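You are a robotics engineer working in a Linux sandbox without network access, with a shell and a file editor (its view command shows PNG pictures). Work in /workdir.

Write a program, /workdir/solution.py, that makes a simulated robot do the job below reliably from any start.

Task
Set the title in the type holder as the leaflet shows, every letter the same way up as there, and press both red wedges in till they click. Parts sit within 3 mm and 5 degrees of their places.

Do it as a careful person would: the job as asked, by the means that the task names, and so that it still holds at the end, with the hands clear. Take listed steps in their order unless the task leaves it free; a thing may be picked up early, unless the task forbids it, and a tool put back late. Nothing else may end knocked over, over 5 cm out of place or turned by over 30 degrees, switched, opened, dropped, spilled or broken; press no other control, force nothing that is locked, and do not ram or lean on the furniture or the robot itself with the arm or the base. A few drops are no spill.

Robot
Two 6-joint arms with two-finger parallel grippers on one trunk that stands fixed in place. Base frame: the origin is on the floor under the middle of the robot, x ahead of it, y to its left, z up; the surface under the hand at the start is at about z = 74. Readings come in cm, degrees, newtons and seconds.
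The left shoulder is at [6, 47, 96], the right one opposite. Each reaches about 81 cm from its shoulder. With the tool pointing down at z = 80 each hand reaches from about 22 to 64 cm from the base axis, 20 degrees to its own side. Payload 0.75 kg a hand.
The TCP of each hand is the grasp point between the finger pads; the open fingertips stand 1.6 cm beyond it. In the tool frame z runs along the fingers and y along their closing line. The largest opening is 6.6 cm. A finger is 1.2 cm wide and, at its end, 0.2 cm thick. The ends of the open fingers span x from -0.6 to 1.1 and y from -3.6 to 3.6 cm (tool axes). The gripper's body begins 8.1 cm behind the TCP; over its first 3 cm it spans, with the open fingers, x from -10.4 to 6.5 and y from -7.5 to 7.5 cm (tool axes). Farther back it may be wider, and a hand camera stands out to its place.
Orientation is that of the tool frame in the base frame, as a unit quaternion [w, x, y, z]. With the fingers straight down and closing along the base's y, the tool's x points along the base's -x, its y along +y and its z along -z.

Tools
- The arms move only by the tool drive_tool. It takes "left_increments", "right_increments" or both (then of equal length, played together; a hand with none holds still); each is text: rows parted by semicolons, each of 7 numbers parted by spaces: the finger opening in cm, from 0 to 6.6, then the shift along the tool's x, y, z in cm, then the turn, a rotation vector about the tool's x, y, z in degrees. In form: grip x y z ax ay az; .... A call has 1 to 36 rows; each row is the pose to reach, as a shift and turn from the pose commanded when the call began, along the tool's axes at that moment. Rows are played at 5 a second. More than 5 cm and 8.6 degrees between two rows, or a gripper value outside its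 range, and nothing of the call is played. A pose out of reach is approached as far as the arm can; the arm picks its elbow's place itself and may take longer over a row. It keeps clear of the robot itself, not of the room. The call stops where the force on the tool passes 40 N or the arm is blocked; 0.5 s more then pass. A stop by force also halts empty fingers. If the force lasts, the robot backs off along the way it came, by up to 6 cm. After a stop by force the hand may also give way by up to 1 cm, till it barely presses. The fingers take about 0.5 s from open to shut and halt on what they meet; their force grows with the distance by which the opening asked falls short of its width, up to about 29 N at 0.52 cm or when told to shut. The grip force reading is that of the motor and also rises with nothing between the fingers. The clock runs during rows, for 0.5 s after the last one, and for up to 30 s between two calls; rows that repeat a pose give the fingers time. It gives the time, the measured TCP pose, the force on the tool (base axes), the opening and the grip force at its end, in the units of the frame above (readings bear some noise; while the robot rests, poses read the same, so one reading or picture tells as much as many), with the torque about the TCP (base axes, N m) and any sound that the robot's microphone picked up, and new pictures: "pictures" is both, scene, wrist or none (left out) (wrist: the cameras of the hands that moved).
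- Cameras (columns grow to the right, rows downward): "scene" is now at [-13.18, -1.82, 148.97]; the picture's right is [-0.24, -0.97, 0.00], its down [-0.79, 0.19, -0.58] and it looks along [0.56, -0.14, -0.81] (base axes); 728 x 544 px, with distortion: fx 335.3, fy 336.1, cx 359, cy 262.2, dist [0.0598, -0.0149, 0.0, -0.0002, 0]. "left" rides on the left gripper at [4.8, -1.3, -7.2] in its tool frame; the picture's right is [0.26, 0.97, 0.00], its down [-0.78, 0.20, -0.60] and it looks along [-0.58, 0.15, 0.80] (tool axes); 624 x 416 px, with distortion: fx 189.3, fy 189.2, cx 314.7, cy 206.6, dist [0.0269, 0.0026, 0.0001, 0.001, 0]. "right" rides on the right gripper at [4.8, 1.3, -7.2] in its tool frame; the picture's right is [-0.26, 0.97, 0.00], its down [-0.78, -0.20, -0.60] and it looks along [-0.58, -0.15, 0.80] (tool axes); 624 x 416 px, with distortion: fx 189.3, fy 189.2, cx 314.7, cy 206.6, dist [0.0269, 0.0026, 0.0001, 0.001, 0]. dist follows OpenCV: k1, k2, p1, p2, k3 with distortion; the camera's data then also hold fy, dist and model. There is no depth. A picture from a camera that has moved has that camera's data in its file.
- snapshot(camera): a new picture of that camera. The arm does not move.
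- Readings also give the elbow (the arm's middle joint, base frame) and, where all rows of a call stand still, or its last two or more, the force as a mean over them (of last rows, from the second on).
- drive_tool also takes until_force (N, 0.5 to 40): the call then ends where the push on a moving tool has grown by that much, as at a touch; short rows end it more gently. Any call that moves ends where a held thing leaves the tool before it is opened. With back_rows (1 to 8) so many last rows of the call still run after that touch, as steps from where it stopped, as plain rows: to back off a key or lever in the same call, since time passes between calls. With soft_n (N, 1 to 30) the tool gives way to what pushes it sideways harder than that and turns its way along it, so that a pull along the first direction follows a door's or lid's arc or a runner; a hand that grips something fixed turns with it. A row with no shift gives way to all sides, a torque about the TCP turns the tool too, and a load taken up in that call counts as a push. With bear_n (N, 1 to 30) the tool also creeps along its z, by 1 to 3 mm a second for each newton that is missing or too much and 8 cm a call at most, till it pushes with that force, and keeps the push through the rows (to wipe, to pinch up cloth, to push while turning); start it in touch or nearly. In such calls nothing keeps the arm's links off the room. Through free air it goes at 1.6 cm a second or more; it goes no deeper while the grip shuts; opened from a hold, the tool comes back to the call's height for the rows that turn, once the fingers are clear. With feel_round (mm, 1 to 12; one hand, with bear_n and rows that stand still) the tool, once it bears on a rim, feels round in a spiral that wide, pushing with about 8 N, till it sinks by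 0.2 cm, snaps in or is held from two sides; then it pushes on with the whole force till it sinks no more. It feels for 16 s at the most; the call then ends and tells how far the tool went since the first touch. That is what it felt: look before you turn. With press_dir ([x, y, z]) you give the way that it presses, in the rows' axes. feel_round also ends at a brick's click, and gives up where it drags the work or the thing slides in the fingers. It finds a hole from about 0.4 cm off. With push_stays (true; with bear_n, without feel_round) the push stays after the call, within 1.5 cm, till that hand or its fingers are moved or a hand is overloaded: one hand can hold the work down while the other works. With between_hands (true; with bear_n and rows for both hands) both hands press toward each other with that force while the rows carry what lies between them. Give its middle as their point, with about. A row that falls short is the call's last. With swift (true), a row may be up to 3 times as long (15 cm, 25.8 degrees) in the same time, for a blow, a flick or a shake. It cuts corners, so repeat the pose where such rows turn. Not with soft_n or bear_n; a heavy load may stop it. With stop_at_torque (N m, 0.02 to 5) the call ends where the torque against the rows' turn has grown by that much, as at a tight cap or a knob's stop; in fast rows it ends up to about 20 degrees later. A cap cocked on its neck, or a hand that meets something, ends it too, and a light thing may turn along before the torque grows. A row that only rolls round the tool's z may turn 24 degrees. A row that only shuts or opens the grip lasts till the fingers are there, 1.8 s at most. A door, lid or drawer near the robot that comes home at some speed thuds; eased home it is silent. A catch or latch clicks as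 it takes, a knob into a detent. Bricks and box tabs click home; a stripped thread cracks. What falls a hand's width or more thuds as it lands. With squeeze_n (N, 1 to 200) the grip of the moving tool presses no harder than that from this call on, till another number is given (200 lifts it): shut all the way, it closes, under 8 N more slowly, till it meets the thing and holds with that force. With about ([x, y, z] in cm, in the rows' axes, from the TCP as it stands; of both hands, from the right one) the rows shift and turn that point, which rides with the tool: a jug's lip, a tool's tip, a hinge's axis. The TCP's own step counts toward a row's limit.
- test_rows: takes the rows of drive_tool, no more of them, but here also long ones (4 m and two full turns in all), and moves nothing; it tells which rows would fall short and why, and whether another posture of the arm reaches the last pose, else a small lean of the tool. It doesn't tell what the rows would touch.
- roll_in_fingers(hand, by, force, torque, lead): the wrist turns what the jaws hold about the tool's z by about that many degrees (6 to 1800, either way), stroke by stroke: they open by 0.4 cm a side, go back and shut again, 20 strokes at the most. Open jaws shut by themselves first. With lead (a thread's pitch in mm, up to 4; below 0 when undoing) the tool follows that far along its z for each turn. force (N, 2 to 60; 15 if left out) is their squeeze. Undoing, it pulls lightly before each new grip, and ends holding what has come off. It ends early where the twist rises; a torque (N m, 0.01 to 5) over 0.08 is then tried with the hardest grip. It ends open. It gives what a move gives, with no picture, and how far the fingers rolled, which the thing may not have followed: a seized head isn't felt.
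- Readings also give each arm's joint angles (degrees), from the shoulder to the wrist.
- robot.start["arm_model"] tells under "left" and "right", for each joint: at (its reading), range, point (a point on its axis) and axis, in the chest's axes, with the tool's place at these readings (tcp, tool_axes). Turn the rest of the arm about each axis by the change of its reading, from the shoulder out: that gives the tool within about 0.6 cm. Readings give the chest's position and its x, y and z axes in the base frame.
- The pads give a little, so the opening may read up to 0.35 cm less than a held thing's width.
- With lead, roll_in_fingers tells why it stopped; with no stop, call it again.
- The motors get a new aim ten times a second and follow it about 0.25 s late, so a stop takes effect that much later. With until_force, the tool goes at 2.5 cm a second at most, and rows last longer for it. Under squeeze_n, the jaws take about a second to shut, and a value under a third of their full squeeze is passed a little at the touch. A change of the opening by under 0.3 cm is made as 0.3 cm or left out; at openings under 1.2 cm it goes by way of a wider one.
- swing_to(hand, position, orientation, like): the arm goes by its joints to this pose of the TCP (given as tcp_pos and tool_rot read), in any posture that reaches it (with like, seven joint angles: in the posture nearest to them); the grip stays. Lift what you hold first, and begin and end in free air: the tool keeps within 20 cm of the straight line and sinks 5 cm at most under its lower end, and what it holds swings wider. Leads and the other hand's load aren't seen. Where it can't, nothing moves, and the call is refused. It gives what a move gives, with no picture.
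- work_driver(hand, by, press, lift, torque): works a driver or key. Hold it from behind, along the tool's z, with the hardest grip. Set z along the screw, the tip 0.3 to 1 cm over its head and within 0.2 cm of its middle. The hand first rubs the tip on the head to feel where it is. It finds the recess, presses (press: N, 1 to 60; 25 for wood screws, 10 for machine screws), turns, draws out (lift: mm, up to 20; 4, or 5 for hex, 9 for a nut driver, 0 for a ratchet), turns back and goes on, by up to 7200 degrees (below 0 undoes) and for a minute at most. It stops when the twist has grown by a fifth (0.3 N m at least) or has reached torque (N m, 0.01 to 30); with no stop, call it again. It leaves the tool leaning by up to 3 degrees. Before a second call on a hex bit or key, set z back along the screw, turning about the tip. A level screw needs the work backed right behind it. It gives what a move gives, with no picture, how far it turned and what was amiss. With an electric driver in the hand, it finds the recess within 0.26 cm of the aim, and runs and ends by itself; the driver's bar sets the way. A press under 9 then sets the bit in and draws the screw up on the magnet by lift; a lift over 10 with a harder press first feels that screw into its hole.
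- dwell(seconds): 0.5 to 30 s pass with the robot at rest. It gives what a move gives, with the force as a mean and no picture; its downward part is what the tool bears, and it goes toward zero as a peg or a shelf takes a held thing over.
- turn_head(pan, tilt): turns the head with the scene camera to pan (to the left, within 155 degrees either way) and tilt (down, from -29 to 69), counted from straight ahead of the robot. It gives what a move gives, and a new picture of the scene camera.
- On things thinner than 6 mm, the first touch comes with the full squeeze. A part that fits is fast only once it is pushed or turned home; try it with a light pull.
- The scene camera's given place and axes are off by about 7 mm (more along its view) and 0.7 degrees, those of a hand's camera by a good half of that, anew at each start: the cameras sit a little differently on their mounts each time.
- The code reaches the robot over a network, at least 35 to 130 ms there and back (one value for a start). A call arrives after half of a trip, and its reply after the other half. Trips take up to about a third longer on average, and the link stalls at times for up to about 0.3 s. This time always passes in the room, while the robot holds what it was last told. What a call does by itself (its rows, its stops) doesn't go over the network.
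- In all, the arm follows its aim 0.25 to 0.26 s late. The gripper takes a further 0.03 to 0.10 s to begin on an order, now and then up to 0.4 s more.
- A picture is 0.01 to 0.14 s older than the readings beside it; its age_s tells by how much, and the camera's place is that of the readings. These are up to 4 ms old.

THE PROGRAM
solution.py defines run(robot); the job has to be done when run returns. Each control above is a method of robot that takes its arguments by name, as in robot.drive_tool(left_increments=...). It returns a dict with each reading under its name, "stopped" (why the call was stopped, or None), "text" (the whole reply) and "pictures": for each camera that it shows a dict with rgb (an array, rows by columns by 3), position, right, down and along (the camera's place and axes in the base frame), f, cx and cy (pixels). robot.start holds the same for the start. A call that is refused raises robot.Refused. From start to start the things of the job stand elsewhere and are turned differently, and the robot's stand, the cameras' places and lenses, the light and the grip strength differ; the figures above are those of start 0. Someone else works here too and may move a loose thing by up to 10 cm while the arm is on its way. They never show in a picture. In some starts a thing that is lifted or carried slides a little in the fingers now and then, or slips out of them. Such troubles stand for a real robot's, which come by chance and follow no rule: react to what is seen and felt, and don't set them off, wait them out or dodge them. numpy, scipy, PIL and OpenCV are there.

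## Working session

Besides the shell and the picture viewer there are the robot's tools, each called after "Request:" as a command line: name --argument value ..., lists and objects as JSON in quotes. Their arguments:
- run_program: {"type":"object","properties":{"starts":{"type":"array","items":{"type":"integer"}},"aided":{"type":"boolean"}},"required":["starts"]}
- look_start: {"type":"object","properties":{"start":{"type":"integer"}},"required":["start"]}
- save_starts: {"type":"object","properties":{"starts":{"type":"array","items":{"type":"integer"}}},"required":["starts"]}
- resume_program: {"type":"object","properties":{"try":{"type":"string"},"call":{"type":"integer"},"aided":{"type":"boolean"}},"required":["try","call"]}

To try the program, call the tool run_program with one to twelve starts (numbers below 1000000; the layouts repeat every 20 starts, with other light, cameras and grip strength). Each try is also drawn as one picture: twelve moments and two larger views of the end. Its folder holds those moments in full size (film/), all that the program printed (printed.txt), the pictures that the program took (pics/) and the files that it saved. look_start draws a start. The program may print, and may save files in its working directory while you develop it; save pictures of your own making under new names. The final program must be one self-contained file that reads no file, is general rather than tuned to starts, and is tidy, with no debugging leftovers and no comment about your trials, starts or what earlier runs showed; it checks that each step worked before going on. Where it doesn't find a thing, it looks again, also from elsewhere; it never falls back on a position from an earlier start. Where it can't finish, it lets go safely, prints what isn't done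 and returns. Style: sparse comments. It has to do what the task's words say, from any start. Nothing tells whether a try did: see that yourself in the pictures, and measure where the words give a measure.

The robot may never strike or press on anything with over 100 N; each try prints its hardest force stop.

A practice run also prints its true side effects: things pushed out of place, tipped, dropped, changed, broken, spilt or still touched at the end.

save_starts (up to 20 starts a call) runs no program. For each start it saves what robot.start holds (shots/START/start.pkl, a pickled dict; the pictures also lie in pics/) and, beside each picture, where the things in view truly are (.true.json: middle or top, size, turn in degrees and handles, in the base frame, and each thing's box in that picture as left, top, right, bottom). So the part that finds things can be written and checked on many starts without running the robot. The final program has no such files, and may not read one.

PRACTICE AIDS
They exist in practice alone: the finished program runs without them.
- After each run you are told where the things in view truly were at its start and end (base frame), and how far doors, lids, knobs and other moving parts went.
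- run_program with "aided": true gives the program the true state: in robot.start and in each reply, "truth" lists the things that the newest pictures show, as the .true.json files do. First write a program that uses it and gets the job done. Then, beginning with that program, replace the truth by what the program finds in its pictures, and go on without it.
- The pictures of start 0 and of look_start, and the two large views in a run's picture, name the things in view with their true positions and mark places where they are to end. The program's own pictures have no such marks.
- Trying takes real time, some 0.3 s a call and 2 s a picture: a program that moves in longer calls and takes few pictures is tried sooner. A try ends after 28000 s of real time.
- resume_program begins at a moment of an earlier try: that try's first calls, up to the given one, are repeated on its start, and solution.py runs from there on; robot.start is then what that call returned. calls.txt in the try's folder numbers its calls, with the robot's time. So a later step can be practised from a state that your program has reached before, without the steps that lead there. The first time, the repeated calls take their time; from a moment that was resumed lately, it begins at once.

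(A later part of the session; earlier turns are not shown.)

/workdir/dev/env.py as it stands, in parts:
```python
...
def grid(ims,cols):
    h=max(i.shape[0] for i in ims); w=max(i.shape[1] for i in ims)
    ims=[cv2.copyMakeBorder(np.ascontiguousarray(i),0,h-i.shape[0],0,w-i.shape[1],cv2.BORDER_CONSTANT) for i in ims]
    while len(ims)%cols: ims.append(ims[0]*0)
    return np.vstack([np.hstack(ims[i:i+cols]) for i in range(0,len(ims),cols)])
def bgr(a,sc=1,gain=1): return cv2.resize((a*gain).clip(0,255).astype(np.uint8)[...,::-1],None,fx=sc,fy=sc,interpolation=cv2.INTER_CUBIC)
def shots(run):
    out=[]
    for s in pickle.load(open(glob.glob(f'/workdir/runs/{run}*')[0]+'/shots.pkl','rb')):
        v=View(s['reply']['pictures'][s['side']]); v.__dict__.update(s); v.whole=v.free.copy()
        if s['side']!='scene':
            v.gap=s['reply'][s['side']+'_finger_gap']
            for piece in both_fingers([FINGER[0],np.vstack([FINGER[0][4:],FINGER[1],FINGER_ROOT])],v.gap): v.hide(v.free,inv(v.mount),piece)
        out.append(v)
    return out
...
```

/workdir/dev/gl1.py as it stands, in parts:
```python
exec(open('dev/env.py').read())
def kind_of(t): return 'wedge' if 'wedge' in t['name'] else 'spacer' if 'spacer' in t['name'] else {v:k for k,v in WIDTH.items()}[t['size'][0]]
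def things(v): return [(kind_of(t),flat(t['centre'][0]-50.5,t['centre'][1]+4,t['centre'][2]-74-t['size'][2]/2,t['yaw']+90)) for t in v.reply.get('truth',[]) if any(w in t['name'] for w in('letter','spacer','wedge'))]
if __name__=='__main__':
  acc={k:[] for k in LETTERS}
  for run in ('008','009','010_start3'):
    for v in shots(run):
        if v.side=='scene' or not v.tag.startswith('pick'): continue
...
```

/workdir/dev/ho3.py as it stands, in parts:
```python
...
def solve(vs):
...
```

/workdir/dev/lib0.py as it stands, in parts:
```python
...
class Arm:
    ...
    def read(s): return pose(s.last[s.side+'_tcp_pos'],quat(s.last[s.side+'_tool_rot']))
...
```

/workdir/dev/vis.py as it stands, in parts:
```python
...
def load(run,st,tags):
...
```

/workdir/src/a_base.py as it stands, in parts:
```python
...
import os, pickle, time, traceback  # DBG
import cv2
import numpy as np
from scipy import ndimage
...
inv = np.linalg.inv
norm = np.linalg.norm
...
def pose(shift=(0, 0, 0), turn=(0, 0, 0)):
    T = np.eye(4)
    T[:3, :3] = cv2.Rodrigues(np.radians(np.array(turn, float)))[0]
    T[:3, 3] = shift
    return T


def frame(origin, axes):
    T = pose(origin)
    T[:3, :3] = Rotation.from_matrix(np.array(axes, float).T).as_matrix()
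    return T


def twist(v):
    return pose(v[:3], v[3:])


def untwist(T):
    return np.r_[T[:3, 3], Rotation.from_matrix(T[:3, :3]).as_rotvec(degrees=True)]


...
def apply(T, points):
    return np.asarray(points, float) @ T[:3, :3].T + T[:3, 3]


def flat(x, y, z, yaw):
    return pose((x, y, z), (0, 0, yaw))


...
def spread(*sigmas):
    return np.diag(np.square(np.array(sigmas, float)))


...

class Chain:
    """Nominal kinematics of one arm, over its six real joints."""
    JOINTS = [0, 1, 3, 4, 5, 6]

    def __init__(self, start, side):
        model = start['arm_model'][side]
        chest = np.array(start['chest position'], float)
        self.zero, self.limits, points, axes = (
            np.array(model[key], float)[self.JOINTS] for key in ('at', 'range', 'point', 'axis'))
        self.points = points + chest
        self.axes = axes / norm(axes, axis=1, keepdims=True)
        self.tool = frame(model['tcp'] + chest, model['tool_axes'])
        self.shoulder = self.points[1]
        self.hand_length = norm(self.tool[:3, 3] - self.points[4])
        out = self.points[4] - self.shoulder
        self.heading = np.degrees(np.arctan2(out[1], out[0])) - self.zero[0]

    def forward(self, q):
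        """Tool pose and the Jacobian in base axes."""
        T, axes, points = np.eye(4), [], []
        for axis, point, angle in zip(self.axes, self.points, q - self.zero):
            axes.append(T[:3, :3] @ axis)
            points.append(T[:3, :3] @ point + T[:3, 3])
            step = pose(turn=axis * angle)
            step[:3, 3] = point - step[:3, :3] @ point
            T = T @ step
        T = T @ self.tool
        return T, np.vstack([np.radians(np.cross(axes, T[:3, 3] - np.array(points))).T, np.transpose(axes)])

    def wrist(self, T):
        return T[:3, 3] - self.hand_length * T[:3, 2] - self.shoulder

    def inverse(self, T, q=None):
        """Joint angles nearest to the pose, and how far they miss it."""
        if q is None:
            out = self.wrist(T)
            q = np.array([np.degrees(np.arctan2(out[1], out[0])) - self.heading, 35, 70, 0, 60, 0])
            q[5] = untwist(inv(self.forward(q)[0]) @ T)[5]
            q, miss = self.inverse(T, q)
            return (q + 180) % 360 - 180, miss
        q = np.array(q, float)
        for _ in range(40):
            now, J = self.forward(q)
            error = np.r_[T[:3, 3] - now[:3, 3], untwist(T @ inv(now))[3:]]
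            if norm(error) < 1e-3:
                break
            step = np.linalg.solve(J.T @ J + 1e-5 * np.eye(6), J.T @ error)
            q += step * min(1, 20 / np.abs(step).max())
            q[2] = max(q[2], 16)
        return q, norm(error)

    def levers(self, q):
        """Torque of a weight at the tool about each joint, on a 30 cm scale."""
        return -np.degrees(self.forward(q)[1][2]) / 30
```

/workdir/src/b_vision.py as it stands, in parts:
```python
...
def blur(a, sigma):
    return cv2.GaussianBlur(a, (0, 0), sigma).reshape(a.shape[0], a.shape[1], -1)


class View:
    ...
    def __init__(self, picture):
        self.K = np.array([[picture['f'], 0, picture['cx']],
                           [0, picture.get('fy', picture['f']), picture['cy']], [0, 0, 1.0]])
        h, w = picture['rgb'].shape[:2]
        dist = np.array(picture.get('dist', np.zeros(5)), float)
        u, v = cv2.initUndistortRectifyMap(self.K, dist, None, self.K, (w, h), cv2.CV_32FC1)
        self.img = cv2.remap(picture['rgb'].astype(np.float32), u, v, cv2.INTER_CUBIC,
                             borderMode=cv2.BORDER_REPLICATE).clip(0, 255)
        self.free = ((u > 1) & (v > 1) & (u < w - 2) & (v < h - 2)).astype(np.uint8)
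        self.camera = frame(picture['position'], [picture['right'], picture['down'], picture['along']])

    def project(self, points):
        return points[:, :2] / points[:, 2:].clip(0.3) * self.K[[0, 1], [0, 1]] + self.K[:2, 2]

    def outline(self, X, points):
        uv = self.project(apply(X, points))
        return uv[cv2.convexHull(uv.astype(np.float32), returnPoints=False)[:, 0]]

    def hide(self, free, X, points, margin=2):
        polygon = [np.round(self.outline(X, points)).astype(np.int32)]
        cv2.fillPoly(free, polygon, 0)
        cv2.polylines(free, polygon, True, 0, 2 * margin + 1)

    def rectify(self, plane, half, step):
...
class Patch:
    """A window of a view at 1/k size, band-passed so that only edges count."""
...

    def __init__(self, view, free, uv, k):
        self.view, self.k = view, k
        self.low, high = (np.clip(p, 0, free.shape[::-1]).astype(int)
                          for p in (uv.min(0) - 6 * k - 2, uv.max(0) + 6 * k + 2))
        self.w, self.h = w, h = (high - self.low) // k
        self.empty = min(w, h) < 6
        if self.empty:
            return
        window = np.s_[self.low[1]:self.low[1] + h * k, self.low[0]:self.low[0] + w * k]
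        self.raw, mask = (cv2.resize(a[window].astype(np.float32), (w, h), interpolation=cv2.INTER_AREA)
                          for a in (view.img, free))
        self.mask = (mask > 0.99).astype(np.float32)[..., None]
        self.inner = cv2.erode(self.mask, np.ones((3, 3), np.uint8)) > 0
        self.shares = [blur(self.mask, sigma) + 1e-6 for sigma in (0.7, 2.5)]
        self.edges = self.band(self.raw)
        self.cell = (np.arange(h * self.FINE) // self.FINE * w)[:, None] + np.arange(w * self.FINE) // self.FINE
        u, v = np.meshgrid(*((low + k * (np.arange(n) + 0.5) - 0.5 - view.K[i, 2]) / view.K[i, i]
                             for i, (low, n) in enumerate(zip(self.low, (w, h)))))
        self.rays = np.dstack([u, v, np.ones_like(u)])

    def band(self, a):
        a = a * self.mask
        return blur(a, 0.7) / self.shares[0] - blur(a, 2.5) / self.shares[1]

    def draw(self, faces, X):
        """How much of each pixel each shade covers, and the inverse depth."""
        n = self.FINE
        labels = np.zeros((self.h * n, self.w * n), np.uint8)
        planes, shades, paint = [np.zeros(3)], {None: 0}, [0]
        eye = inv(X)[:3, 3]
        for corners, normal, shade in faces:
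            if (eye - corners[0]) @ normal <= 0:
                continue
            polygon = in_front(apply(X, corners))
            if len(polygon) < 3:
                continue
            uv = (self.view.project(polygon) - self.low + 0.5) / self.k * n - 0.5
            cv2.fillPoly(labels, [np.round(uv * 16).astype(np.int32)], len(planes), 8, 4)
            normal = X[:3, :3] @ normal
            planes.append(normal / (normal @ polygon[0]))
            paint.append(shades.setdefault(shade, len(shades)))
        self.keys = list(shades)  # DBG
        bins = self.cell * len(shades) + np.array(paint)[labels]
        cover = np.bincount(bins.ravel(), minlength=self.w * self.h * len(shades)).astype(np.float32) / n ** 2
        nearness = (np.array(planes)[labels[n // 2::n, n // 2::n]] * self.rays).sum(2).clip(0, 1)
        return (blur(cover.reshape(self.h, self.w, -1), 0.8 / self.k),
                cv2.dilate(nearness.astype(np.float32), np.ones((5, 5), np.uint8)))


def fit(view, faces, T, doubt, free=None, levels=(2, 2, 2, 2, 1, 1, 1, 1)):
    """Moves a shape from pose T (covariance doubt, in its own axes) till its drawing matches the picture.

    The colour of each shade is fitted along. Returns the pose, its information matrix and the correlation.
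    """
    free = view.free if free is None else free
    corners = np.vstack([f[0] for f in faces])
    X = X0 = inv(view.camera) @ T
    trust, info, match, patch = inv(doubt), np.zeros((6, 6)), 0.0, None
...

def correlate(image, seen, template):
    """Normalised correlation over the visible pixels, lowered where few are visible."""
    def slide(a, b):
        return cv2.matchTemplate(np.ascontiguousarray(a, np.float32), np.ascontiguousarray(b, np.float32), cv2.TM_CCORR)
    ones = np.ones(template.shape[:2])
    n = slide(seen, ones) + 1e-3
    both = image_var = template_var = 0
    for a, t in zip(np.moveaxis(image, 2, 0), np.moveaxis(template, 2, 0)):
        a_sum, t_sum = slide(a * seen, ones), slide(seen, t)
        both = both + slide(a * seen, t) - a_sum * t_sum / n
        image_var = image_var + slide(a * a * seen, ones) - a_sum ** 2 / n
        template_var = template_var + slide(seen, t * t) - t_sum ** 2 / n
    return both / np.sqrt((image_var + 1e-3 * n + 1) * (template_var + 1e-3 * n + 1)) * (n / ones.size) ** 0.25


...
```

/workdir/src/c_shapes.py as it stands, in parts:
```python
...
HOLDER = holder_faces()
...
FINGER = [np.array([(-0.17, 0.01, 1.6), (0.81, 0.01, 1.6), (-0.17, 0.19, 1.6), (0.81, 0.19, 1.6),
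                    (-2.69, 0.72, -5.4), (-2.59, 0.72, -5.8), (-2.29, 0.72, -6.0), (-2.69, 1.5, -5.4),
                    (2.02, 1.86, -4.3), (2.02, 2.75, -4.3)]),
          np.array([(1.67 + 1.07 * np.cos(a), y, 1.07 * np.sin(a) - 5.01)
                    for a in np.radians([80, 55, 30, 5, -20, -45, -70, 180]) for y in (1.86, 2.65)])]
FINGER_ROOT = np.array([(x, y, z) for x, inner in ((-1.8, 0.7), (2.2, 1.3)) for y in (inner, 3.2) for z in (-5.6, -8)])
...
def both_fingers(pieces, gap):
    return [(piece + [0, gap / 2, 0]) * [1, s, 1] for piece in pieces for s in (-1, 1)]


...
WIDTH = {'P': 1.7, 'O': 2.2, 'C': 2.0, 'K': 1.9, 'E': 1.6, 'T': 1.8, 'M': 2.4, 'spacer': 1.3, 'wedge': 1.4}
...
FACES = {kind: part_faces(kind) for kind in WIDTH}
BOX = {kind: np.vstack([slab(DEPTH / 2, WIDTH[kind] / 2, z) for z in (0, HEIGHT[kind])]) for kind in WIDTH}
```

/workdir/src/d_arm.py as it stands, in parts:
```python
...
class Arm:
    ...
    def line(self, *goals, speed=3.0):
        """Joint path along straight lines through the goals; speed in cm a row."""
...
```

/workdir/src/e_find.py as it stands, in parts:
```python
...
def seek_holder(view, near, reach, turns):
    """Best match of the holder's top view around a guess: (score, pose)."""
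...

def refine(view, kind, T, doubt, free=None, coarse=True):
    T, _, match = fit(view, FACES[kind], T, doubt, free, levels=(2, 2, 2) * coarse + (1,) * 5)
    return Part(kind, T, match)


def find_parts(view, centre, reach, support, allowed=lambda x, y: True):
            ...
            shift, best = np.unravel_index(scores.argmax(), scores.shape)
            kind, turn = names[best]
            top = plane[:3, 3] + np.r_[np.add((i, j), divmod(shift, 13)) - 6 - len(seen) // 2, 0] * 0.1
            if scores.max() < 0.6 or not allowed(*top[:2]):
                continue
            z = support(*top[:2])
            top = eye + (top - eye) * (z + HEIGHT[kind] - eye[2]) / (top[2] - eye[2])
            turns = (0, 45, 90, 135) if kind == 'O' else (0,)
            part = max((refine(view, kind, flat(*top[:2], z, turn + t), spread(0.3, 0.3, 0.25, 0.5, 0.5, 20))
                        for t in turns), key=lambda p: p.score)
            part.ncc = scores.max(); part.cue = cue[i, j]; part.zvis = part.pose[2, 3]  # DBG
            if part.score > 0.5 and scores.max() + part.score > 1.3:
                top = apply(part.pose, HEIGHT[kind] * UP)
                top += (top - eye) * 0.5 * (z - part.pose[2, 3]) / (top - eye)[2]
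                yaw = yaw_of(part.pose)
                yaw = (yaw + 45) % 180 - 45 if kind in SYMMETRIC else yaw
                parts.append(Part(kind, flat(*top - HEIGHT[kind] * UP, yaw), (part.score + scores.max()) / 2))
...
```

View /workdir/v/a.png

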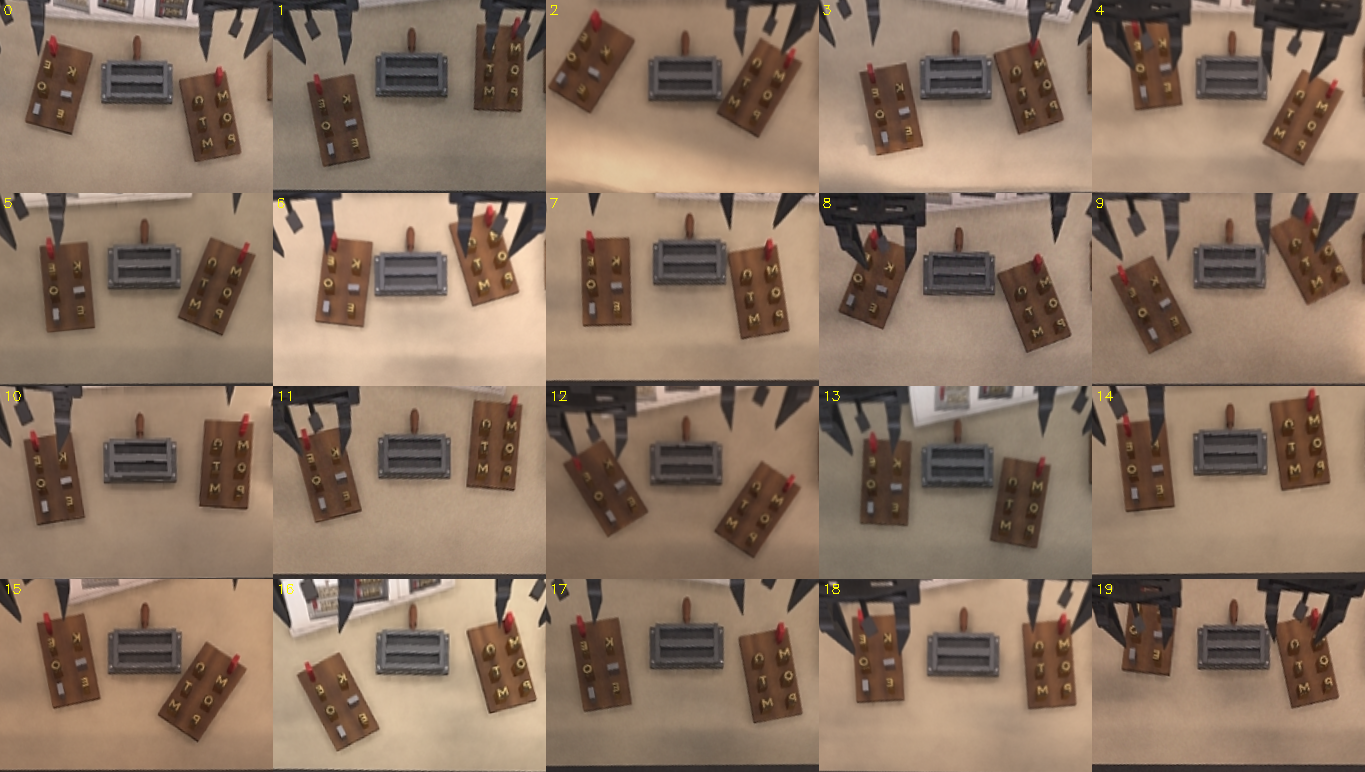

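```bash
cd /workdir && cp -r src src_v1 && python3 - <<'E'
s=open('src/a_base.py').read()
i=s.index('class Chain:')
s=s[:i]+'''class Chain:
    """Nominal kinematics of one arm, over its six real joints."""
    JOINTS = [0, 1, 3, 4, 5, 6]

    def __init__(self, start, side):
        model = start['arm_model'][side]
        chest = np.array(start['chest position'], float)
        self.zero, self.limits, points, axes = (
            np.array(model[key], float)[self.JOINTS] for key in ('at', 'range', 'point', 'axis'))
        self.points = points + chest
        self.axes = axes / norm(axes, axis=1, keepdims=True)
        self.tool = frame(model['tcp'] + chest, model['tool_axes'])
        self.bones = norm(np.diff(self.points[[1, 2, 4]], axis=0), axis=1)
        self.wrist_in_tool = apply(inv(self.tool), self.points[4])
        self.hand_length = norm(self.wrist_in_tool)
        self.bias = self.zero[:3] - self.arm_angles(self.tool)
        self.forearm = frame((0, 0, 0), [*self.axes[3:5], np.cross(*self.axes[3:5])])[:3, :3]

    def forward(self, q):
        """Tool pose and the Jacobian in base axes."""
        T, axes, points = np.eye(4), [], []
        for axis, point, angle in zip(self.axes, self.points, q - self.zero):
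            axes.append(T[:3, :3] @ axis)
            points.append(T[:3, :3] @ point + T[:3, 3])
            step = pose(turn=axis * angle)
            step[:3, 3] = point - step[:3, :3] @ point
            T = T @ step
        T = T @ self.tool
        return T, np.vstack([np.radians(np.cross(axes, T[:3, 3] - np.array(points))).T, np.transpose(axes)])

    def wrist(self, T):
        return apply(T, self.wrist_in_tool) - self.points[1]

    def arm_angles(self, T):
        x, y, z = out = self.wrist(T)
        (a, b), reach = self.bones, norm(out)
        upper, lower = np.arccos(np.clip((reach ** 2 + np.array([1, -1]) * (a * a - b * b)) / (2 * reach * self.bones), -1, 1))
        return np.degrees([np.arctan2(y, x), np.arctan2(np.hypot(x, y), z) - upper, upper + lower])

    def inverse(self, T, near=None):
        """Joint angles for a pose, with the wrist bent down or else as near as can be to the given ones."""
        q = self.arm_angles(T) + self.bias
        turns = q - self.zero[:3]
        arm = pose(turn=self.axes[0] * turns[0]) @ pose(turn=self.axes[1] * turns[1:].sum())
        R = (arm.T @ T @ inv(self.tool) @ pose(turn=self.axes[4] * self.zero[4]))[:3, :3]
        R = self.forearm.T @ R @ self.forearm
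        wrist = np.degrees([np.arctan2(R[1, 0], -R[2, 0]), np.arccos(np.clip(R[0, 0], -1, 1)), np.arctan2(R[0, 1], R[0, 2])])
        q = np.r_[q, wrist + self.zero[3:] * [1, 0, 1]]
        if near is None:
            return (q + 180) % 360 - 180
        flipped = q * [1, 1, 1, 1, -1, 1] + [0, 0, 0, 180, 0, 180]
        return near + min(((option - near + 180) % 360 - 180 for option in (q, flipped)), key=norm)

    def levers(self, q):
        """Torque of a weight at the tool about each joint, on a 30 cm scale."""
        return -np.degrees(self.forward(q)[1][2]) / 30


'''
open('src/a_base.py','w').write(s)
E
cat > dev/t5.py <<'E'
exec(open('dev/env.py').read())
rng=np.random.default_rng(0)
for s in (0,2,7,13):
  st=pickle.load(open(f'shots/{s}/start.pkl','rb'))
  for side in ('left','right'):
    c=Chain(st,side); e=[];t=0
    for _ in range(200):
        q=rng.uniform([-30,-20,25,-90,15,-160],[100,68,120,90,120,160]); T=c.forward(q)[0]
        t0=time.time(); p=c.inverse(T); t+=time.time()-t0; e.append(np.r_[np.abs(p-q).max(),np.abs(untwist(inv(T)@c.forward(p)[0]))])
    print(s,side,np.round(np.max(e,0)*100,1),t/200)
E
OMP_NUM_THREADS=1 python3 dev/t5.py
```

```text
0 left [33804.9  8342.6  7332.5  8105.6     0.3     0.4     0. ] 8.731842041015625e-05
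0 right [22161.5     1.9     1.4     1.1     1.4     1.2     0.1] 9.635448455810547e-05
2 left [30684.9 10429.3 10591.7 11107.2     1.1     0.7     0.3] 8.89730453491211e-05
2 right [7.8 1.  0.9 0.4 0.9 0.6 0.5] 8.671879768371583e-05
7 left [33704.5  8598.9  9260.   8967.4     0.6     0.8     0.1] 8.671045303344727e-05
7 right [17995.1     1.4     1.5     0.3     0.8     0.4     0. ] 8.799433708190918e-05
13 left [32308.9  9410.2  8616.8  9274.6     1.2     1.3     0.1] 9.992003440856934e-05
13 right [8.3 1.3 1.6 0.8 0.9 0.6 0.1] 8.719444274902344e-05
```

```bash
cd /workdir && sed -i 's/return np.degrees(\[np.arctan2(y, x), np.arctan2(np.hypot/return np.degrees([np.arctan2(y, x) * self.axes[0, 2], np.arctan2(np.hypot/' src/a_base.py && sed -i 's/\[-30,-20,25,-90,15,-160\]/[-30,0,25,-90,15,-160]/; s/\[100,68,120,90/[100,68,100,90/' dev/t5.py && OMP_NUM_THREADS=1 python3 dev/t5.py; python3 -c "
import pickle;print(pickle.load(open('shots/0/start.pkl','rb'))['arm_model']['left']['axis'])"
```

```text
0 left [10.1  1.2  1.5  1.2  0.3  0.3  0. ] 8.510708808898925e-05
0 right [12.8  1.9  1.4  1.1  1.4  1.2  0.1] 8.157968521118164e-05
2 left [12.3  2.7  2.5  1.4  0.9  0.6  0.2] 8.177518844604492e-05
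2 right [7.9 1.  0.9 0.4 0.9 0.6 0.5] 8.353710174560547e-05
7 left [5.5 1.2 1.2 0.9 0.6 0.8 0. ] 8.249521255493164e-05
7 right [19.1  1.4  1.4  0.2  0.8  0.4  0. ] 8.28397274017334e-05
13 left [8.  0.7 1.2 0.9 1.2 1.4 0.1] 8.337259292602539e-05
13 right [6.4 1.3 1.6 0.8 0.9 0.6 0.1] 7.894754409790039e-05
[[0.0, 0.0, -1.0], [0.6836, 0.7299, 0.0], [0.0, 0.0, 0.0], [0.6836, 0.7299, 0.0], [-0.7189, 0.6733, 0.1728], [0.6834, 0.7301, -0.0016], [0.0182, -0.0148, 0.9997]]
```

```bash
cd /workdir && python3 - <<'E'
s=open('src/b_vision.py').read()
s=s.replace('''    def hide(self, free, X, points, margin=2):
        polygon = [np.round(self.outline(X, points)).astype(np.int32)]
        cv2.fillPoly(free, polygon, 0)
        cv2.polylines(free, polygon, True, 0, 2 * margin + 1)
''','''    def without(self, solids, margin=2):
        """This view with some convex solids, given by their corners, blanked out."""
        view = copy.copy(self)
        view.free = self.free.copy()
        for corners in solids:
            polygon = [np.round(self.outline(inv(self.camera), corners)).astype(np.int32)]
            cv2.fillPoly(view.free, polygon, 0)
            cv2.polylines(view.free, polygon, True, 0, 2 * margin + 1)
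        return view
''')
s=s.replace('''    def __init__(self, view, free, uv, k):
        self.view, self.k = view, k
        self.low, high = (np.clip(p, 0, free.shape[::-1]).astype(int)
''','''    def __init__(self, view, corners, k):
        self.view, self.k, self.weight = view, k, None
        uv = view.project(apply(inv(view.camera), corners))
        self.low, high = (np.clip(p, 0, view.free.shape[::-1]).astype(int)
''').replace("for a in (view.img, free))","for a in (view.img, view.free))")
s=s.replace("self.view, self.k, self.weight = view, k, None","self.view, self.k = view, k")
s=s.replace("        self.edges = self.band(self.raw)\n","        self.edges, self.weight = self.band(self.raw), np.ones((h, w), np.float32)\n")
s=s.replace("        self.keys = list(shades)  # DBG\n","")
i=s.index('def fit('); j=s.index('def correlate(')
s=s[:i].rstrip('\n')+'''

    def compare(self, faces, T):
        """Draws the shape in the colours that suit best.

        Returns the normal equations for a better pose, and the sums for the correlation of the edges.
        """
        X = inv(self.view.camera) @ T
        cover, nearness = self.draw(faces, X)
        basis = self.band(cover)
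        inside = self.inner & (nearness > 1e-3)
        use = inside & (np.abs(basis).max(2) > 0.02)
        if use.sum() < 20:
            return np.zeros((6, 7)), np.zeros(3)
        a, seen = basis[use], self.edges[use]
        for _ in range(2):
            weighted = a.T * self.weight[use]
            solver = np.linalg.solve(weighted @ a + 0.02 * np.eye(a.shape[1]), weighted)
            drawn = basis @ (solver @ seen).astype(np.float32)
            rest = self.edges - drawn
            slopes = [cv2.Sobel(drawn, -1, *d) / 8 for d in ((1, 0), (0, 1))]
            energy, misfit = (blur(e.sum(2, keepdims=True) * self.mask, 1.5)[..., 0]
                              for e in (slopes[0] ** 2 + slopes[1] ** 2, rest ** 2))
            energy += 3
            self.weight = 1 / (1 + misfit / energy)
        rays, near = self.rays[use], nearness[use][:, None]
        points, J = apply(inv(X), rays / near), 0
        for i in (0, 1):
            flow = (X[i, :3] - rays[:, i, None] * X[2, :3]) * near * self.view.K[i, i] / self.k
            J = J - slopes[i][use][:, :, None] * np.c_[flow, np.radians(np.cross(points, flow))][:, None]
        J = J.reshape(len(a), -1)
        J = (J - a @ (solver @ J)).reshape(-1, 6)
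        weighted = J.T * np.repeat((self.weight / energy)[use], 3) * 0.3
        Patch.last = (self, drawn, rest, use, inside, energy, misfit)  # DBG
        seen, drawn = (b[use].ravel() / np.repeat(np.sqrt(energy[use]), 3) for b in (self.edges, drawn))
        return weighted @ np.c_[J, rest[use].ravel()], np.array([seen @ drawn, seen @ seen, drawn @ drawn])


def fit(views, faces, T, doubt, levels=(2, 2, 2, 2, 1, 1, 1, 1)):
    """Moves a shape from pose T (covariance doubt, in its own axes) till its drawing matches the pictures.

    Returns the pose, its information matrix and the correlation.
    """
    corners = np.vstack([f[0] for f in faces])
    start, trust = T, inv(doubt)
    for k, rounds in itertools.groupby(levels):
        patches = [Patch(view, apply(T, corners), k) for view in views]
        for _ in rounds:
            terms = [(np.zeros((6, 7)), np.zeros(3))] + [patch.compare(faces, T) for patch in patches if not patch.empty]
            equations, (both, seen, drawn) = map(sum, zip(*terms))
            info, pull = equations[:, :6], equations[:, 6] + trust @ untwist(inv(T) @ start)
            T = T @ twist(np.linalg.solve(info + trust + 0.3 * spread(1, 1, 1, 0.14, 0.14, 0.14), pull))
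    return T, info, both / np.sqrt(seen * drawn + 1e-9)


'''+s[j:]
open('src/b_vision.py','w').write(s)
s=open('src/a_base.py').read()
s=s.replace("import cv2\n","import copy\nimport itertools\n\nimport cv2\n",1)
open('src/a_base.py','w').write(s)
s=open('src/e_find.py').read()
s=s.replace('''def refine(view, kind, T, doubt, free=None, coarse=True):
    T, _, match = fit(view, FACES[kind], T, doubt, free, levels=(2, 2, 2) * coarse + (1,) * 5)''','''def refine(views, kind, T, doubt):
    T, _, match = fit(views, FACES[kind], T, doubt, levels=(2, 2, 2) + (1,) * 5)''').replace("refine(view, kind, flat","refine([view], kind, flat")
open('src/e_find.py','w').write(s)
s=open('dev/env.py').read()
i=s.index("            for piece in both"); j=s.index("        out.append")
s=s[:i]+"            v=v.without([apply(v.tool,p) for p in both_fingers([FINGER[0],np.vstack([FINGER[0][4:],FINGER[1],FINGER_ROOT])],v.gap)])\n"+s[j:]
s+='''
def kind_of(t): return 'wedge' if 'wedge' in t['name'] else 'spacer' if 'spacer' in t['name'] else {v:k for k,v in WIDTH.items()}[t['size'][0]]
def truth(v): return [t for t in v.reply.get('truth',[]) if any(w in t['name'] for w in('letter','spacer','wedge'))]
def things(v): return [(kind_of(t),flat(t['centre'][0]-50.5,t['centre'][1]+4,t['centre'][2]-74-t['size'][2]/2,t['yaw']+90)) for t in truth(v)]
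RUNS=['008','009','010_start3','012_start1','012_start4','012_start5','012_start6','012_start7']
'''
open('dev/env.py','w').write(s)
E
cat > dev/hb.py <<'E'
exec(open('dev/env.py').read())
for run in RUNS+['012_start2']:
    S=shots(run)
    for side in('right','left'):
        V=[v for v in S if v.side==side and v.tag=='calibrate'][:1]
        for v in V:
            t0=time.time(); out=[]
            for dz in(0,-1.2,1.2):
                score,T=seek_holder(v,pose((0,0,dz)),3.5,range(-8,9,2))
                T,info,m=fit([v],HOLDER,T,spread(.4,.4,.7,3,3,2),levels=(2,)*7+(1,)*4)
                out.append('%.2f %.2f %s'%(score,m,np.round(untwist(T),1)))
            print(run[-6:],side[0],' | '.join(out),'%.1f'%(time.time()-t0))
E
OMP_NUM_THREADS=1 python3 dev/hb.py
```

```text
008 r 0.82 0.78 [ 2.3 -0.5  0.4  1.4  0.4 -2.3] | 0.80 0.78 [ 2.3 -0.5  0.4  1.3  0.3 -2.3] | 0.80 0.77 [ 2.3 -0.5  0.5  1.3  0.5 -2.3] 0.6
008 l 0.70 0.82 [ 1.6 -0.6  0.4 -0.2 -1.7  1.7] | 0.67 0.83 [ 1.6 -0.6  0.4 -0.1 -1.7  1.7] | 0.69 0.82 [ 1.6 -0.7  0.4 -0.2 -1.8  1.7] 0.6
009 r 0.82 0.78 [ 2.3 -0.5  0.4  1.3  0.4 -1.7] | 0.80 0.79 [ 2.3 -0.5  0.5  1.1  0.3 -1.8] | 0.80 0.78 [ 2.3 -0.5  0.5  1.2  0.3 -1.7] 0.6
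009 l 0.70 0.81 [ 1.5 -0.7  0.2 -0.2 -1.9  2.1] | 0.67 0.74 [ 1.6 -0.9  0.1  0.5 -2.5  2.2] | 0.69 0.83 [ 1.6 -0.7  0.2 -0.3 -1.9  2.1] 0.6
start3 r 0.78 0.73 [ 0.5 -1.  -0.4 -1.3 -0.1 -2.1] | 0.82 0.73 [ 0.5 -1.  -0.4 -1.2 -0.1 -2.1] | 0.71 0.73 [ 0.5 -1.  -0.4 -1.1 -0.1 -2.1] 0.6
start3 l 0.76 0.81 [ 0.4 -0.4 -0.3  1.2 -0.  -1.4] | 0.77 0.81 [ 0.4 -0.4 -0.3  1.2 -0.  -1.4] | 0.72 0.44 [ 0.3 -0.7  0.2 -0.6  5.5 -1.5] 0.6
start1 r 0.84 0.78 [-0.4 -1.  -0.3 -1.2  1.2  2.2] | 0.84 0.79 [-0.4 -1.  -0.3 -1.3  1.3  2.2] | 0.79 0.28 [-1.  -2.1  1.   4.4 14.7  3.7] 0.7
start1 l 0.73 0.71 [-1.3  0.3 -1.1  2.9  1.9 -0.3] | 0.76 0.71 [-1.3  0.3 -1.1  2.8  1.8 -0.3] | 0.70 0.22 [-1.5  2.4  3.5  6.1  1.6 -0.2] 0.6
start4 r 0.79 0.70 [ 1.4 -0.5 -0.7 -3.3 -5.6  4.9] | 0.82 0.71 [ 1.4 -0.5 -0.7 -3.3 -5.6  4.9] | 0.73 0.27 [ 1.1 -1.5  0.4  5.8  2.6  8. ] 0.6
start4 l 0.73 0.65 [ 0.6 -0.4 -0.6  1.3  1.7  1. ] | 0.74 0.72 [ 0.6 -0.6 -0.7  2.1  1.   1. ] | 0.69 0.40 [ 0.7 -0.5  0.3 -1.7  0.3  1.3] 0.6
start5 r 0.84 0.68 [-0.3  0.6 -0.1 -3.5 -1.4  2.9] | 0.86 0.67 [-0.3  0.6 -0.2 -3.3 -1.5  2.9] | 0.78 0.37 [-0.5 -0.6  1.5  5.3 -0.6  3.2] 0.6
start5 l 0.73 0.28 [-0.1  1.5 -0.1 -3.6 -9.8  4.3] | 0.76 0.70 [-0.3  0.5 -1.1  2.8  1.1  3.5] | 0.67 0.35 [-0.6  2.1  1.5 -3.2  1.6  3.2] 0.6
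start6 r 0.75 0.55 [ 0.6 -1.1 -0.2 -1.6  0.8  0.4] | 0.77 0.58 [ 0.6 -1.  -0.2 -1.8  0.7  0.4] | 0.70 0.58 [ 0.6 -1.1 -0.2 -1.   0.9  0.5] 0.6
start6 l 0.65 0.66 [-0.7 -1.  -0.2  0.8 -0.9 -3.1] | 0.67 0.66 [-0.7 -1.  -0.2  0.8 -0.9 -3.1] | 0.61 0.67 [-0.7 -1.  -0.2  0.6 -0.7 -3.1] 0.6
start7 r 0.75 0.38 [-1.9 -0.4  0.1 -4.4  0.3  0.2] | 0.80 0.60 [-2.  -0.1 -0.5 -3.5  0.4  0. ] | 0.69 0.28 [-1.8 -1.   0.5  3.  -6.2 -0.9] 0.6
start7 l 0.71 0.59 [-0.5 -0.7  0.8 -2.9  7.6  3.1] | 0.67 0.39 [-0.4 -0.4  0.4  5.5  3.8  3.5] | 0.72 0.71 [-0.4 -0.7  1.  -3.7  4.9  3.1] 0.6
start2 r 0.79 0.69 [ 0.8  0.1  0.3 -0.1  1.4 -0.7] | 0.80 0.69 [ 0.8  0.1  0.3 -0.   1.3 -0.7] | 0.75 0.68 [ 0.8 -0.   0.3  1.1  1.6 -0.6] 0.6
start2 l 0.72 0.77 [-0.3 -0.1  0.3 -1.4  3.3  3. ] | 0.70 0.78 [-0.3 -0.1  0.3 -1.4  3.4  3. ] | 0.69 0.77 [-0.3 -0.1  0.3 -1.5  3.3  3. ] 0.6
```

```bash
cd /workdir && cat > dev/hb.py <<'E'
exec(open('dev/env.py').read())
rng=np.random.default_rng(1)
def boot(v,starts,levels):
    fits=[]
    _,G=seek_holder(v,np.eye(4),3.5,range(-8,9,2))
    for d in starts:
        score,T=seek_holder(v,G@twist(d),1.5,(0,))
        fits.append(fit([v],HOLDER,T,spread(.5,.5,.8,4,4,2),levels))
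    T=max(fits,key=lambda f:f[2])[0]
    return fit([v],HOLDER,T,spread(.4,.4,.5,3,3,2),(2,2,2,1,1,1,1))
Z=np.zeros(6); six=[Z]+[s*d for s in(1,-1) for d in np.diag([0,0,1.2,5,5,0])[2:5]]
res={}
for run in RUNS[2:]+['012_start2']:
    S=shots(run)
    for side in('right','left'):
        v=[v for v in S if v.side==side and v.tag=='calibrate'][0]
        ref=boot(v,six,(4,)*4+(2,)*6); cam=inv(ref[0])@v.camera; line=[]
        for n in range(4):
            v.camera=cam@twist(rng.normal(size=6)*[.7,.7,.8,3.5,3.5,2.5])
            for name,a in dict(one=([Z],(2,)*7),coarse=([Z],(4,)*6+(2,)*6),six=(six,(4,)*4+(2,)*6)).items():
                T,_,m=boot(v,*a); ok=norm(untwist(inv(cam)@inv(T)@v.camera)[3:])<1.2; res.setdefault(name,[]).append(ok)
                if not ok: line.append('%s:%.2f'%(name,m))
        print(run[-6:],side[0],'%.2f'%ref[2],line)
print({k:np.mean(r) for k,r in res.items()})
E
OMP_NUM_THREADS=1 python3 dev/hb.py
```

```text
start3 r 0.73 []
start3 l 0.80 ['one:0.12', 'coarse:0.40', 'six:0.45']
start1 r 0.78 []
start1 l 0.72 []
start4 r 0.70 []
start4 l 0.72 ['one:0.47', 'coarse:0.47', 'one:0.65', 'one:0.66']
start5 r 0.67 ['one:0.69']
start5 l 0.60 ['one:0.69', 'coarse:0.58', 'six:0.70', 'one:0.42', 'coarse:0.44', 'six:0.47', 'one:0.68', 'coarse:0.69', 'six:0.69']
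start6 r 0.55 ['one:0.35']
start6 l 0.66 []
start7 r 0.40 ['one:0.44', 'coarse:0.45', 'six:0.43', 'six:0.28', 'one:0.28']
start7 l 0.72 ['one:0.19', 'coarse:0.21', 'six:0.20', 'one:0.39', 'coarse:0.39']
start2 r 0.70 []
start2 l 0.78 []
{'one': np.float64(0.7678571428571429), 'coarse': np.float64(0.8571428571428571), 'six': np.float64(0.875)}
```

```bash
cd /workdir && cat > dev/hb2.py <<'E'
exec(open('dev/env.py').read())
ims=[]
for run,dz in (('012_start7',-1.2),('012_start6',-1.2)):
    v=[v for v in shots(run) if v.side=='right' and v.tag=='calibrate'][0]
    score,T=seek_holder(v,pose((0,0,dz)),3.5,range(-8,9,2))
    T,info,m=fit([v],HOLDER,T,spread(.4,.4,.7,3,3,2),levels=(2,)*7+(1,)*8); print(m,untwist(T))
    p,drawn,rest,use,inside,en,mis=Patch.last
    ims+=[bgr(p.raw,2.2,1.8),bgr(128+p.edges*8,2.2),bgr(128+drawn*8,2.2)]
cv2.imwrite('v/a.png',grid(ims,3))
E
OMP_NUM_THREADS=1 python3 dev/hb2.py
```

```text
0.6048293190686621 [-2.05 -0.05 -0.51 -3.48  0.62  0.07]
0.7189073463798012 [ 0.57 -0.97 -0.22 -2.43  0.7   0.37]
```

View /workdir/v/a.png

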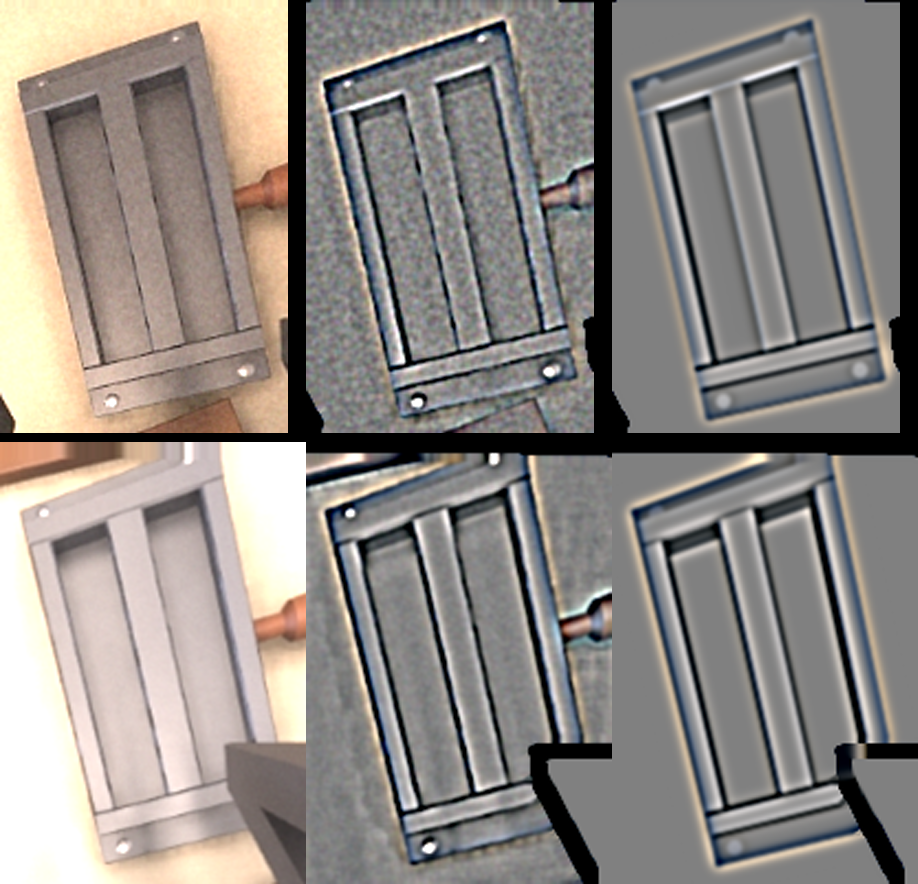

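```bash
cd /workdir && python3 - <<'E'
s=open('src/b_vision.py').read()
i=s.index('def fit('); j=s.index('def correlate(')
s=s[:i]+'''def fit(views, faces, T, doubt, levels=(2, 1), rounds=10):
    """Moves a shape from pose T (covariance doubt, in its own axes) till its drawing matches the pictures.

    Returns the pose, its information matrix and the correlation.
    """
    corners = np.vstack([f[0] for f in faces])
    start, trust = T, inv(doubt)
    for k in levels:
        patches, last = [Patch(view, apply(T, corners), k) for view in views], np.zeros(6)
        for _ in range(rounds):
            terms = [(np.zeros((6, 7)), np.zeros(3))] + [patch.compare(faces, T) for patch in patches if not patch.empty]
            equations, (both, seen, drawn) = map(sum, zip(*terms))
            info, pull = equations[:, :6], equations[:, 6] + trust @ untwist(inv(T) @ start)
            step = np.linalg.solve(info + trust + 0.3 * spread(1, 1, 1, 0.14, 0.14, 0.14), pull)
            last = step + 0.6 * last * (last @ pull > 0)
            T = T @ twist(last); fit.n += 1  # DBGX
            if step @ pull < fit.tol * drawn:
                break
    return T, info, both / np.sqrt(seen * drawn + 1e-9)
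fit.n = 0; fit.tol = 2e-4  # DBG


'''+s[j:]
open('src/b_vision.py','w').write(s)
s=open('src/e_find.py').read()
s=s.replace("fit(views, FACES[kind], T, doubt, levels=(2, 2, 2) + (1,) * 5)","fit(views, FACES[kind], T, doubt)")
open('src/e_find.py','w').write(s)
E
cat > dev/hb.py <<'E'
exec(open('dev/env.py').read())
rng=np.random.default_rng(1)
def boot(v,starts,levels):
    fits=[]
    _,G=seek_holder(v,np.eye(4),3.5,range(-8,9,2))
    for d in starts:
        score,T=seek_holder(v,G@twist(d),1.5,(0,))
        fits.append(fit([v],HOLDER,T,spread(.5,.5,.8,4,4,2),levels))
    T=max(fits,key=lambda f:f[2])[0]
    return fit([v],HOLDER,T,spread(.4,.4,.5,3,3,2),(2,1),15)
Z=np.zeros(6); six=[Z]+[s*d for s in(1,-1) for d in np.diag([0,0,1.2,5,5,0])[2:5]]
res={}
for run in RUNS[2:]+['012_start2']:
    S=shots(run)
    for side in('right','left'):
        v=[v for v in S if v.side==side and v.tag=='calibrate'][0]; c0=v.camera; line=[]; R=[]
        for n in range(4):
            if n: v.camera=cam@twist(rng.normal(size=6)*[.7,.7,.8,3.5,3.5,2.5])
            for name,a in dict(six=(six,(3,2)),one=([Z],(2,)),coarse=([Z],(4,3,2)),six2=(six,(2,))).items():
                fit.n=0; T,_,m=boot(v,*a); R.append((m,name,inv(T)@v.camera,fit.n))
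            cam=max(R,key=lambda r:r[0])[2]
        for m,name,c,n in R:
            ok=norm(untwist(inv(cam)@c)[3:])<1.2; res.setdefault(name,[]).append((ok,n))
            if not ok: line.append('%s:%.2f'%(name,m))
        print(run[-6:],side[0],'%.2f'%max(r[0] for r in R),line)
print({k:np.mean(r,0) for k,r in res.items()})
E
OMP_NUM_THREADS=1 python3 dev/hb.py
```

```text
start3 r 0.73 []
start3 l 0.82 ['six:0.44', 'one:0.13', 'six2:0.21']
start1 r 0.79 []
start1 l 0.73 []
start4 r 0.78 []
start4 l 0.73 []
start5 r 0.68 ['one:0.43']
start5 l 0.70 ['one:0.20', 'coarse:0.22', 'coarse:0.61', 'coarse:0.61']
start6 r 0.72 []
start6 l 0.66 []
start7 r 0.58 ['six:0.44', 'six:0.39', 'one:0.33', 'coarse:0.38', 'six:0.43', 'coarse:0.48', 'six2:0.49']
start7 l 0.72 ['coarse:0.40', 'one:0.21', 'coarse:0.39']
start2 r 0.71 []
start2 l 0.78 ['coarse:0.42']
{'six': array([  0.93, 108.61]), 'one': array([ 0.91, 17.86]), 'coarse': array([ 0.86, 30.3 ]), 'six2': array([ 0.96, 66.38])}
```

```bash
cd /workdir && python3 - <<'E'
s=open('src/b_vision.py').read()
s=s.replace('''        if use.sum() < 20:
            return np.zeros((6, 7)), np.zeros(3)
        a, seen = basis[use], self.edges[use]
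''','''        if use.sum() < 20:
            return np.zeros((6, 7)), np.zeros(3)
        a, seen = basis[use], self.edges[use]
        grain = self.view.grain / self.k
''').replace("energy += 3","energy += 2 + grain")
s=s.replace("np.array([seen @ drawn, seen @ seen, drawn @ drawn])","np.array([seen @ drawn, seen @ seen - (grain / energy[use]).sum(), drawn @ drawn])")
s=s.replace("        self.camera = frame(picture","        self.grain = np.median(np.square(blur(self.img, 0.7) - blur(self.img, 2.5)).sum(2))\n        self.camera = frame(picture")
s=s.replace("np.sqrt(seen * drawn + 1e-9)","np.sqrt(max(seen, drawn) * drawn + 1e-9)")
open('src/b_vision.py','w').write(s)
E
sed -i "s/print(run\[-6:\],side\[0\],/print(run[-6:],side[0],'g%.1f'%v.grain,/; s/six=(six,(3,2)),one=(\[Z\],(2,)),coarse=(\[Z\],(4,3,2)),/one=([Z],(2,)),/" dev/hb.py; OMP_NUM_THREADS=1 python3 dev/hb.py
```

```text
start3 r g5.6 0.84 []
start3 l g1.4 0.83 ['one:0.21', 'six2:0.20']
start1 r g1.3 0.81 []
start1 l g1.9 0.72 []
start4 r g0.9 0.78 []
start4 l g1.3 0.74 []
start5 r g5.1 0.75 ['one:0.50']
start5 l g1.0 0.70 ['one:0.25']
start6 r g0.9 0.73 []
start6 l g5.2 0.72 []
start7 r g5.5 0.65 ['one:0.35', 'one:0.54', 'six2:0.55']
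start7 l g3.3 0.75 []
start2 r g4.7 0.78 []
start2 l g1.7 0.79 []
{'one': array([ 0.91, 18.75]), 'six2': array([ 0.96, 67.93])}
```

```bash
cd /workdir && cat > dev/hb3.py <<'E'
exec(open('dev/env.py').read())
ims=[]
for run,n in (('012_start1',0),('012_start6',10)):
    v=[v for v in shots(run) if v.tag.startswith('insert')][n]
    v=v.without([apply(T,BOX[k]) for k,T in things(v)][:0])
    T,info,m=fit([v],HOLDER,np.eye(4),spread(.2,.2,.2,1,1,1)); print(m,untwist(T),np.sqrt(np.diag(inv(info))))
    p,drawn,rest,use,inside,en,mis=Patch.last
    ims+=[bgr(p.raw,1.6,1.4),bgr(128+p.edges*8,1.6),bgr(128+drawn*8,1.6)]
cv2.imwrite('v/a.png',grid(ims,3))
E
OMP_NUM_THREADS=1 python3 dev/hb3.py
```

```text
0.5649820581924754 [ 0.16  0.2   0.14 -1.86 -3.69  0.39] [0.01 0.01 0.01 0.2  0.15 0.07]
0.22811842949272668 [-0.03 -0.03 -0.08  1.3   0.16  0.12] [0.01 0.   0.01 0.08 0.11 0.04]
```

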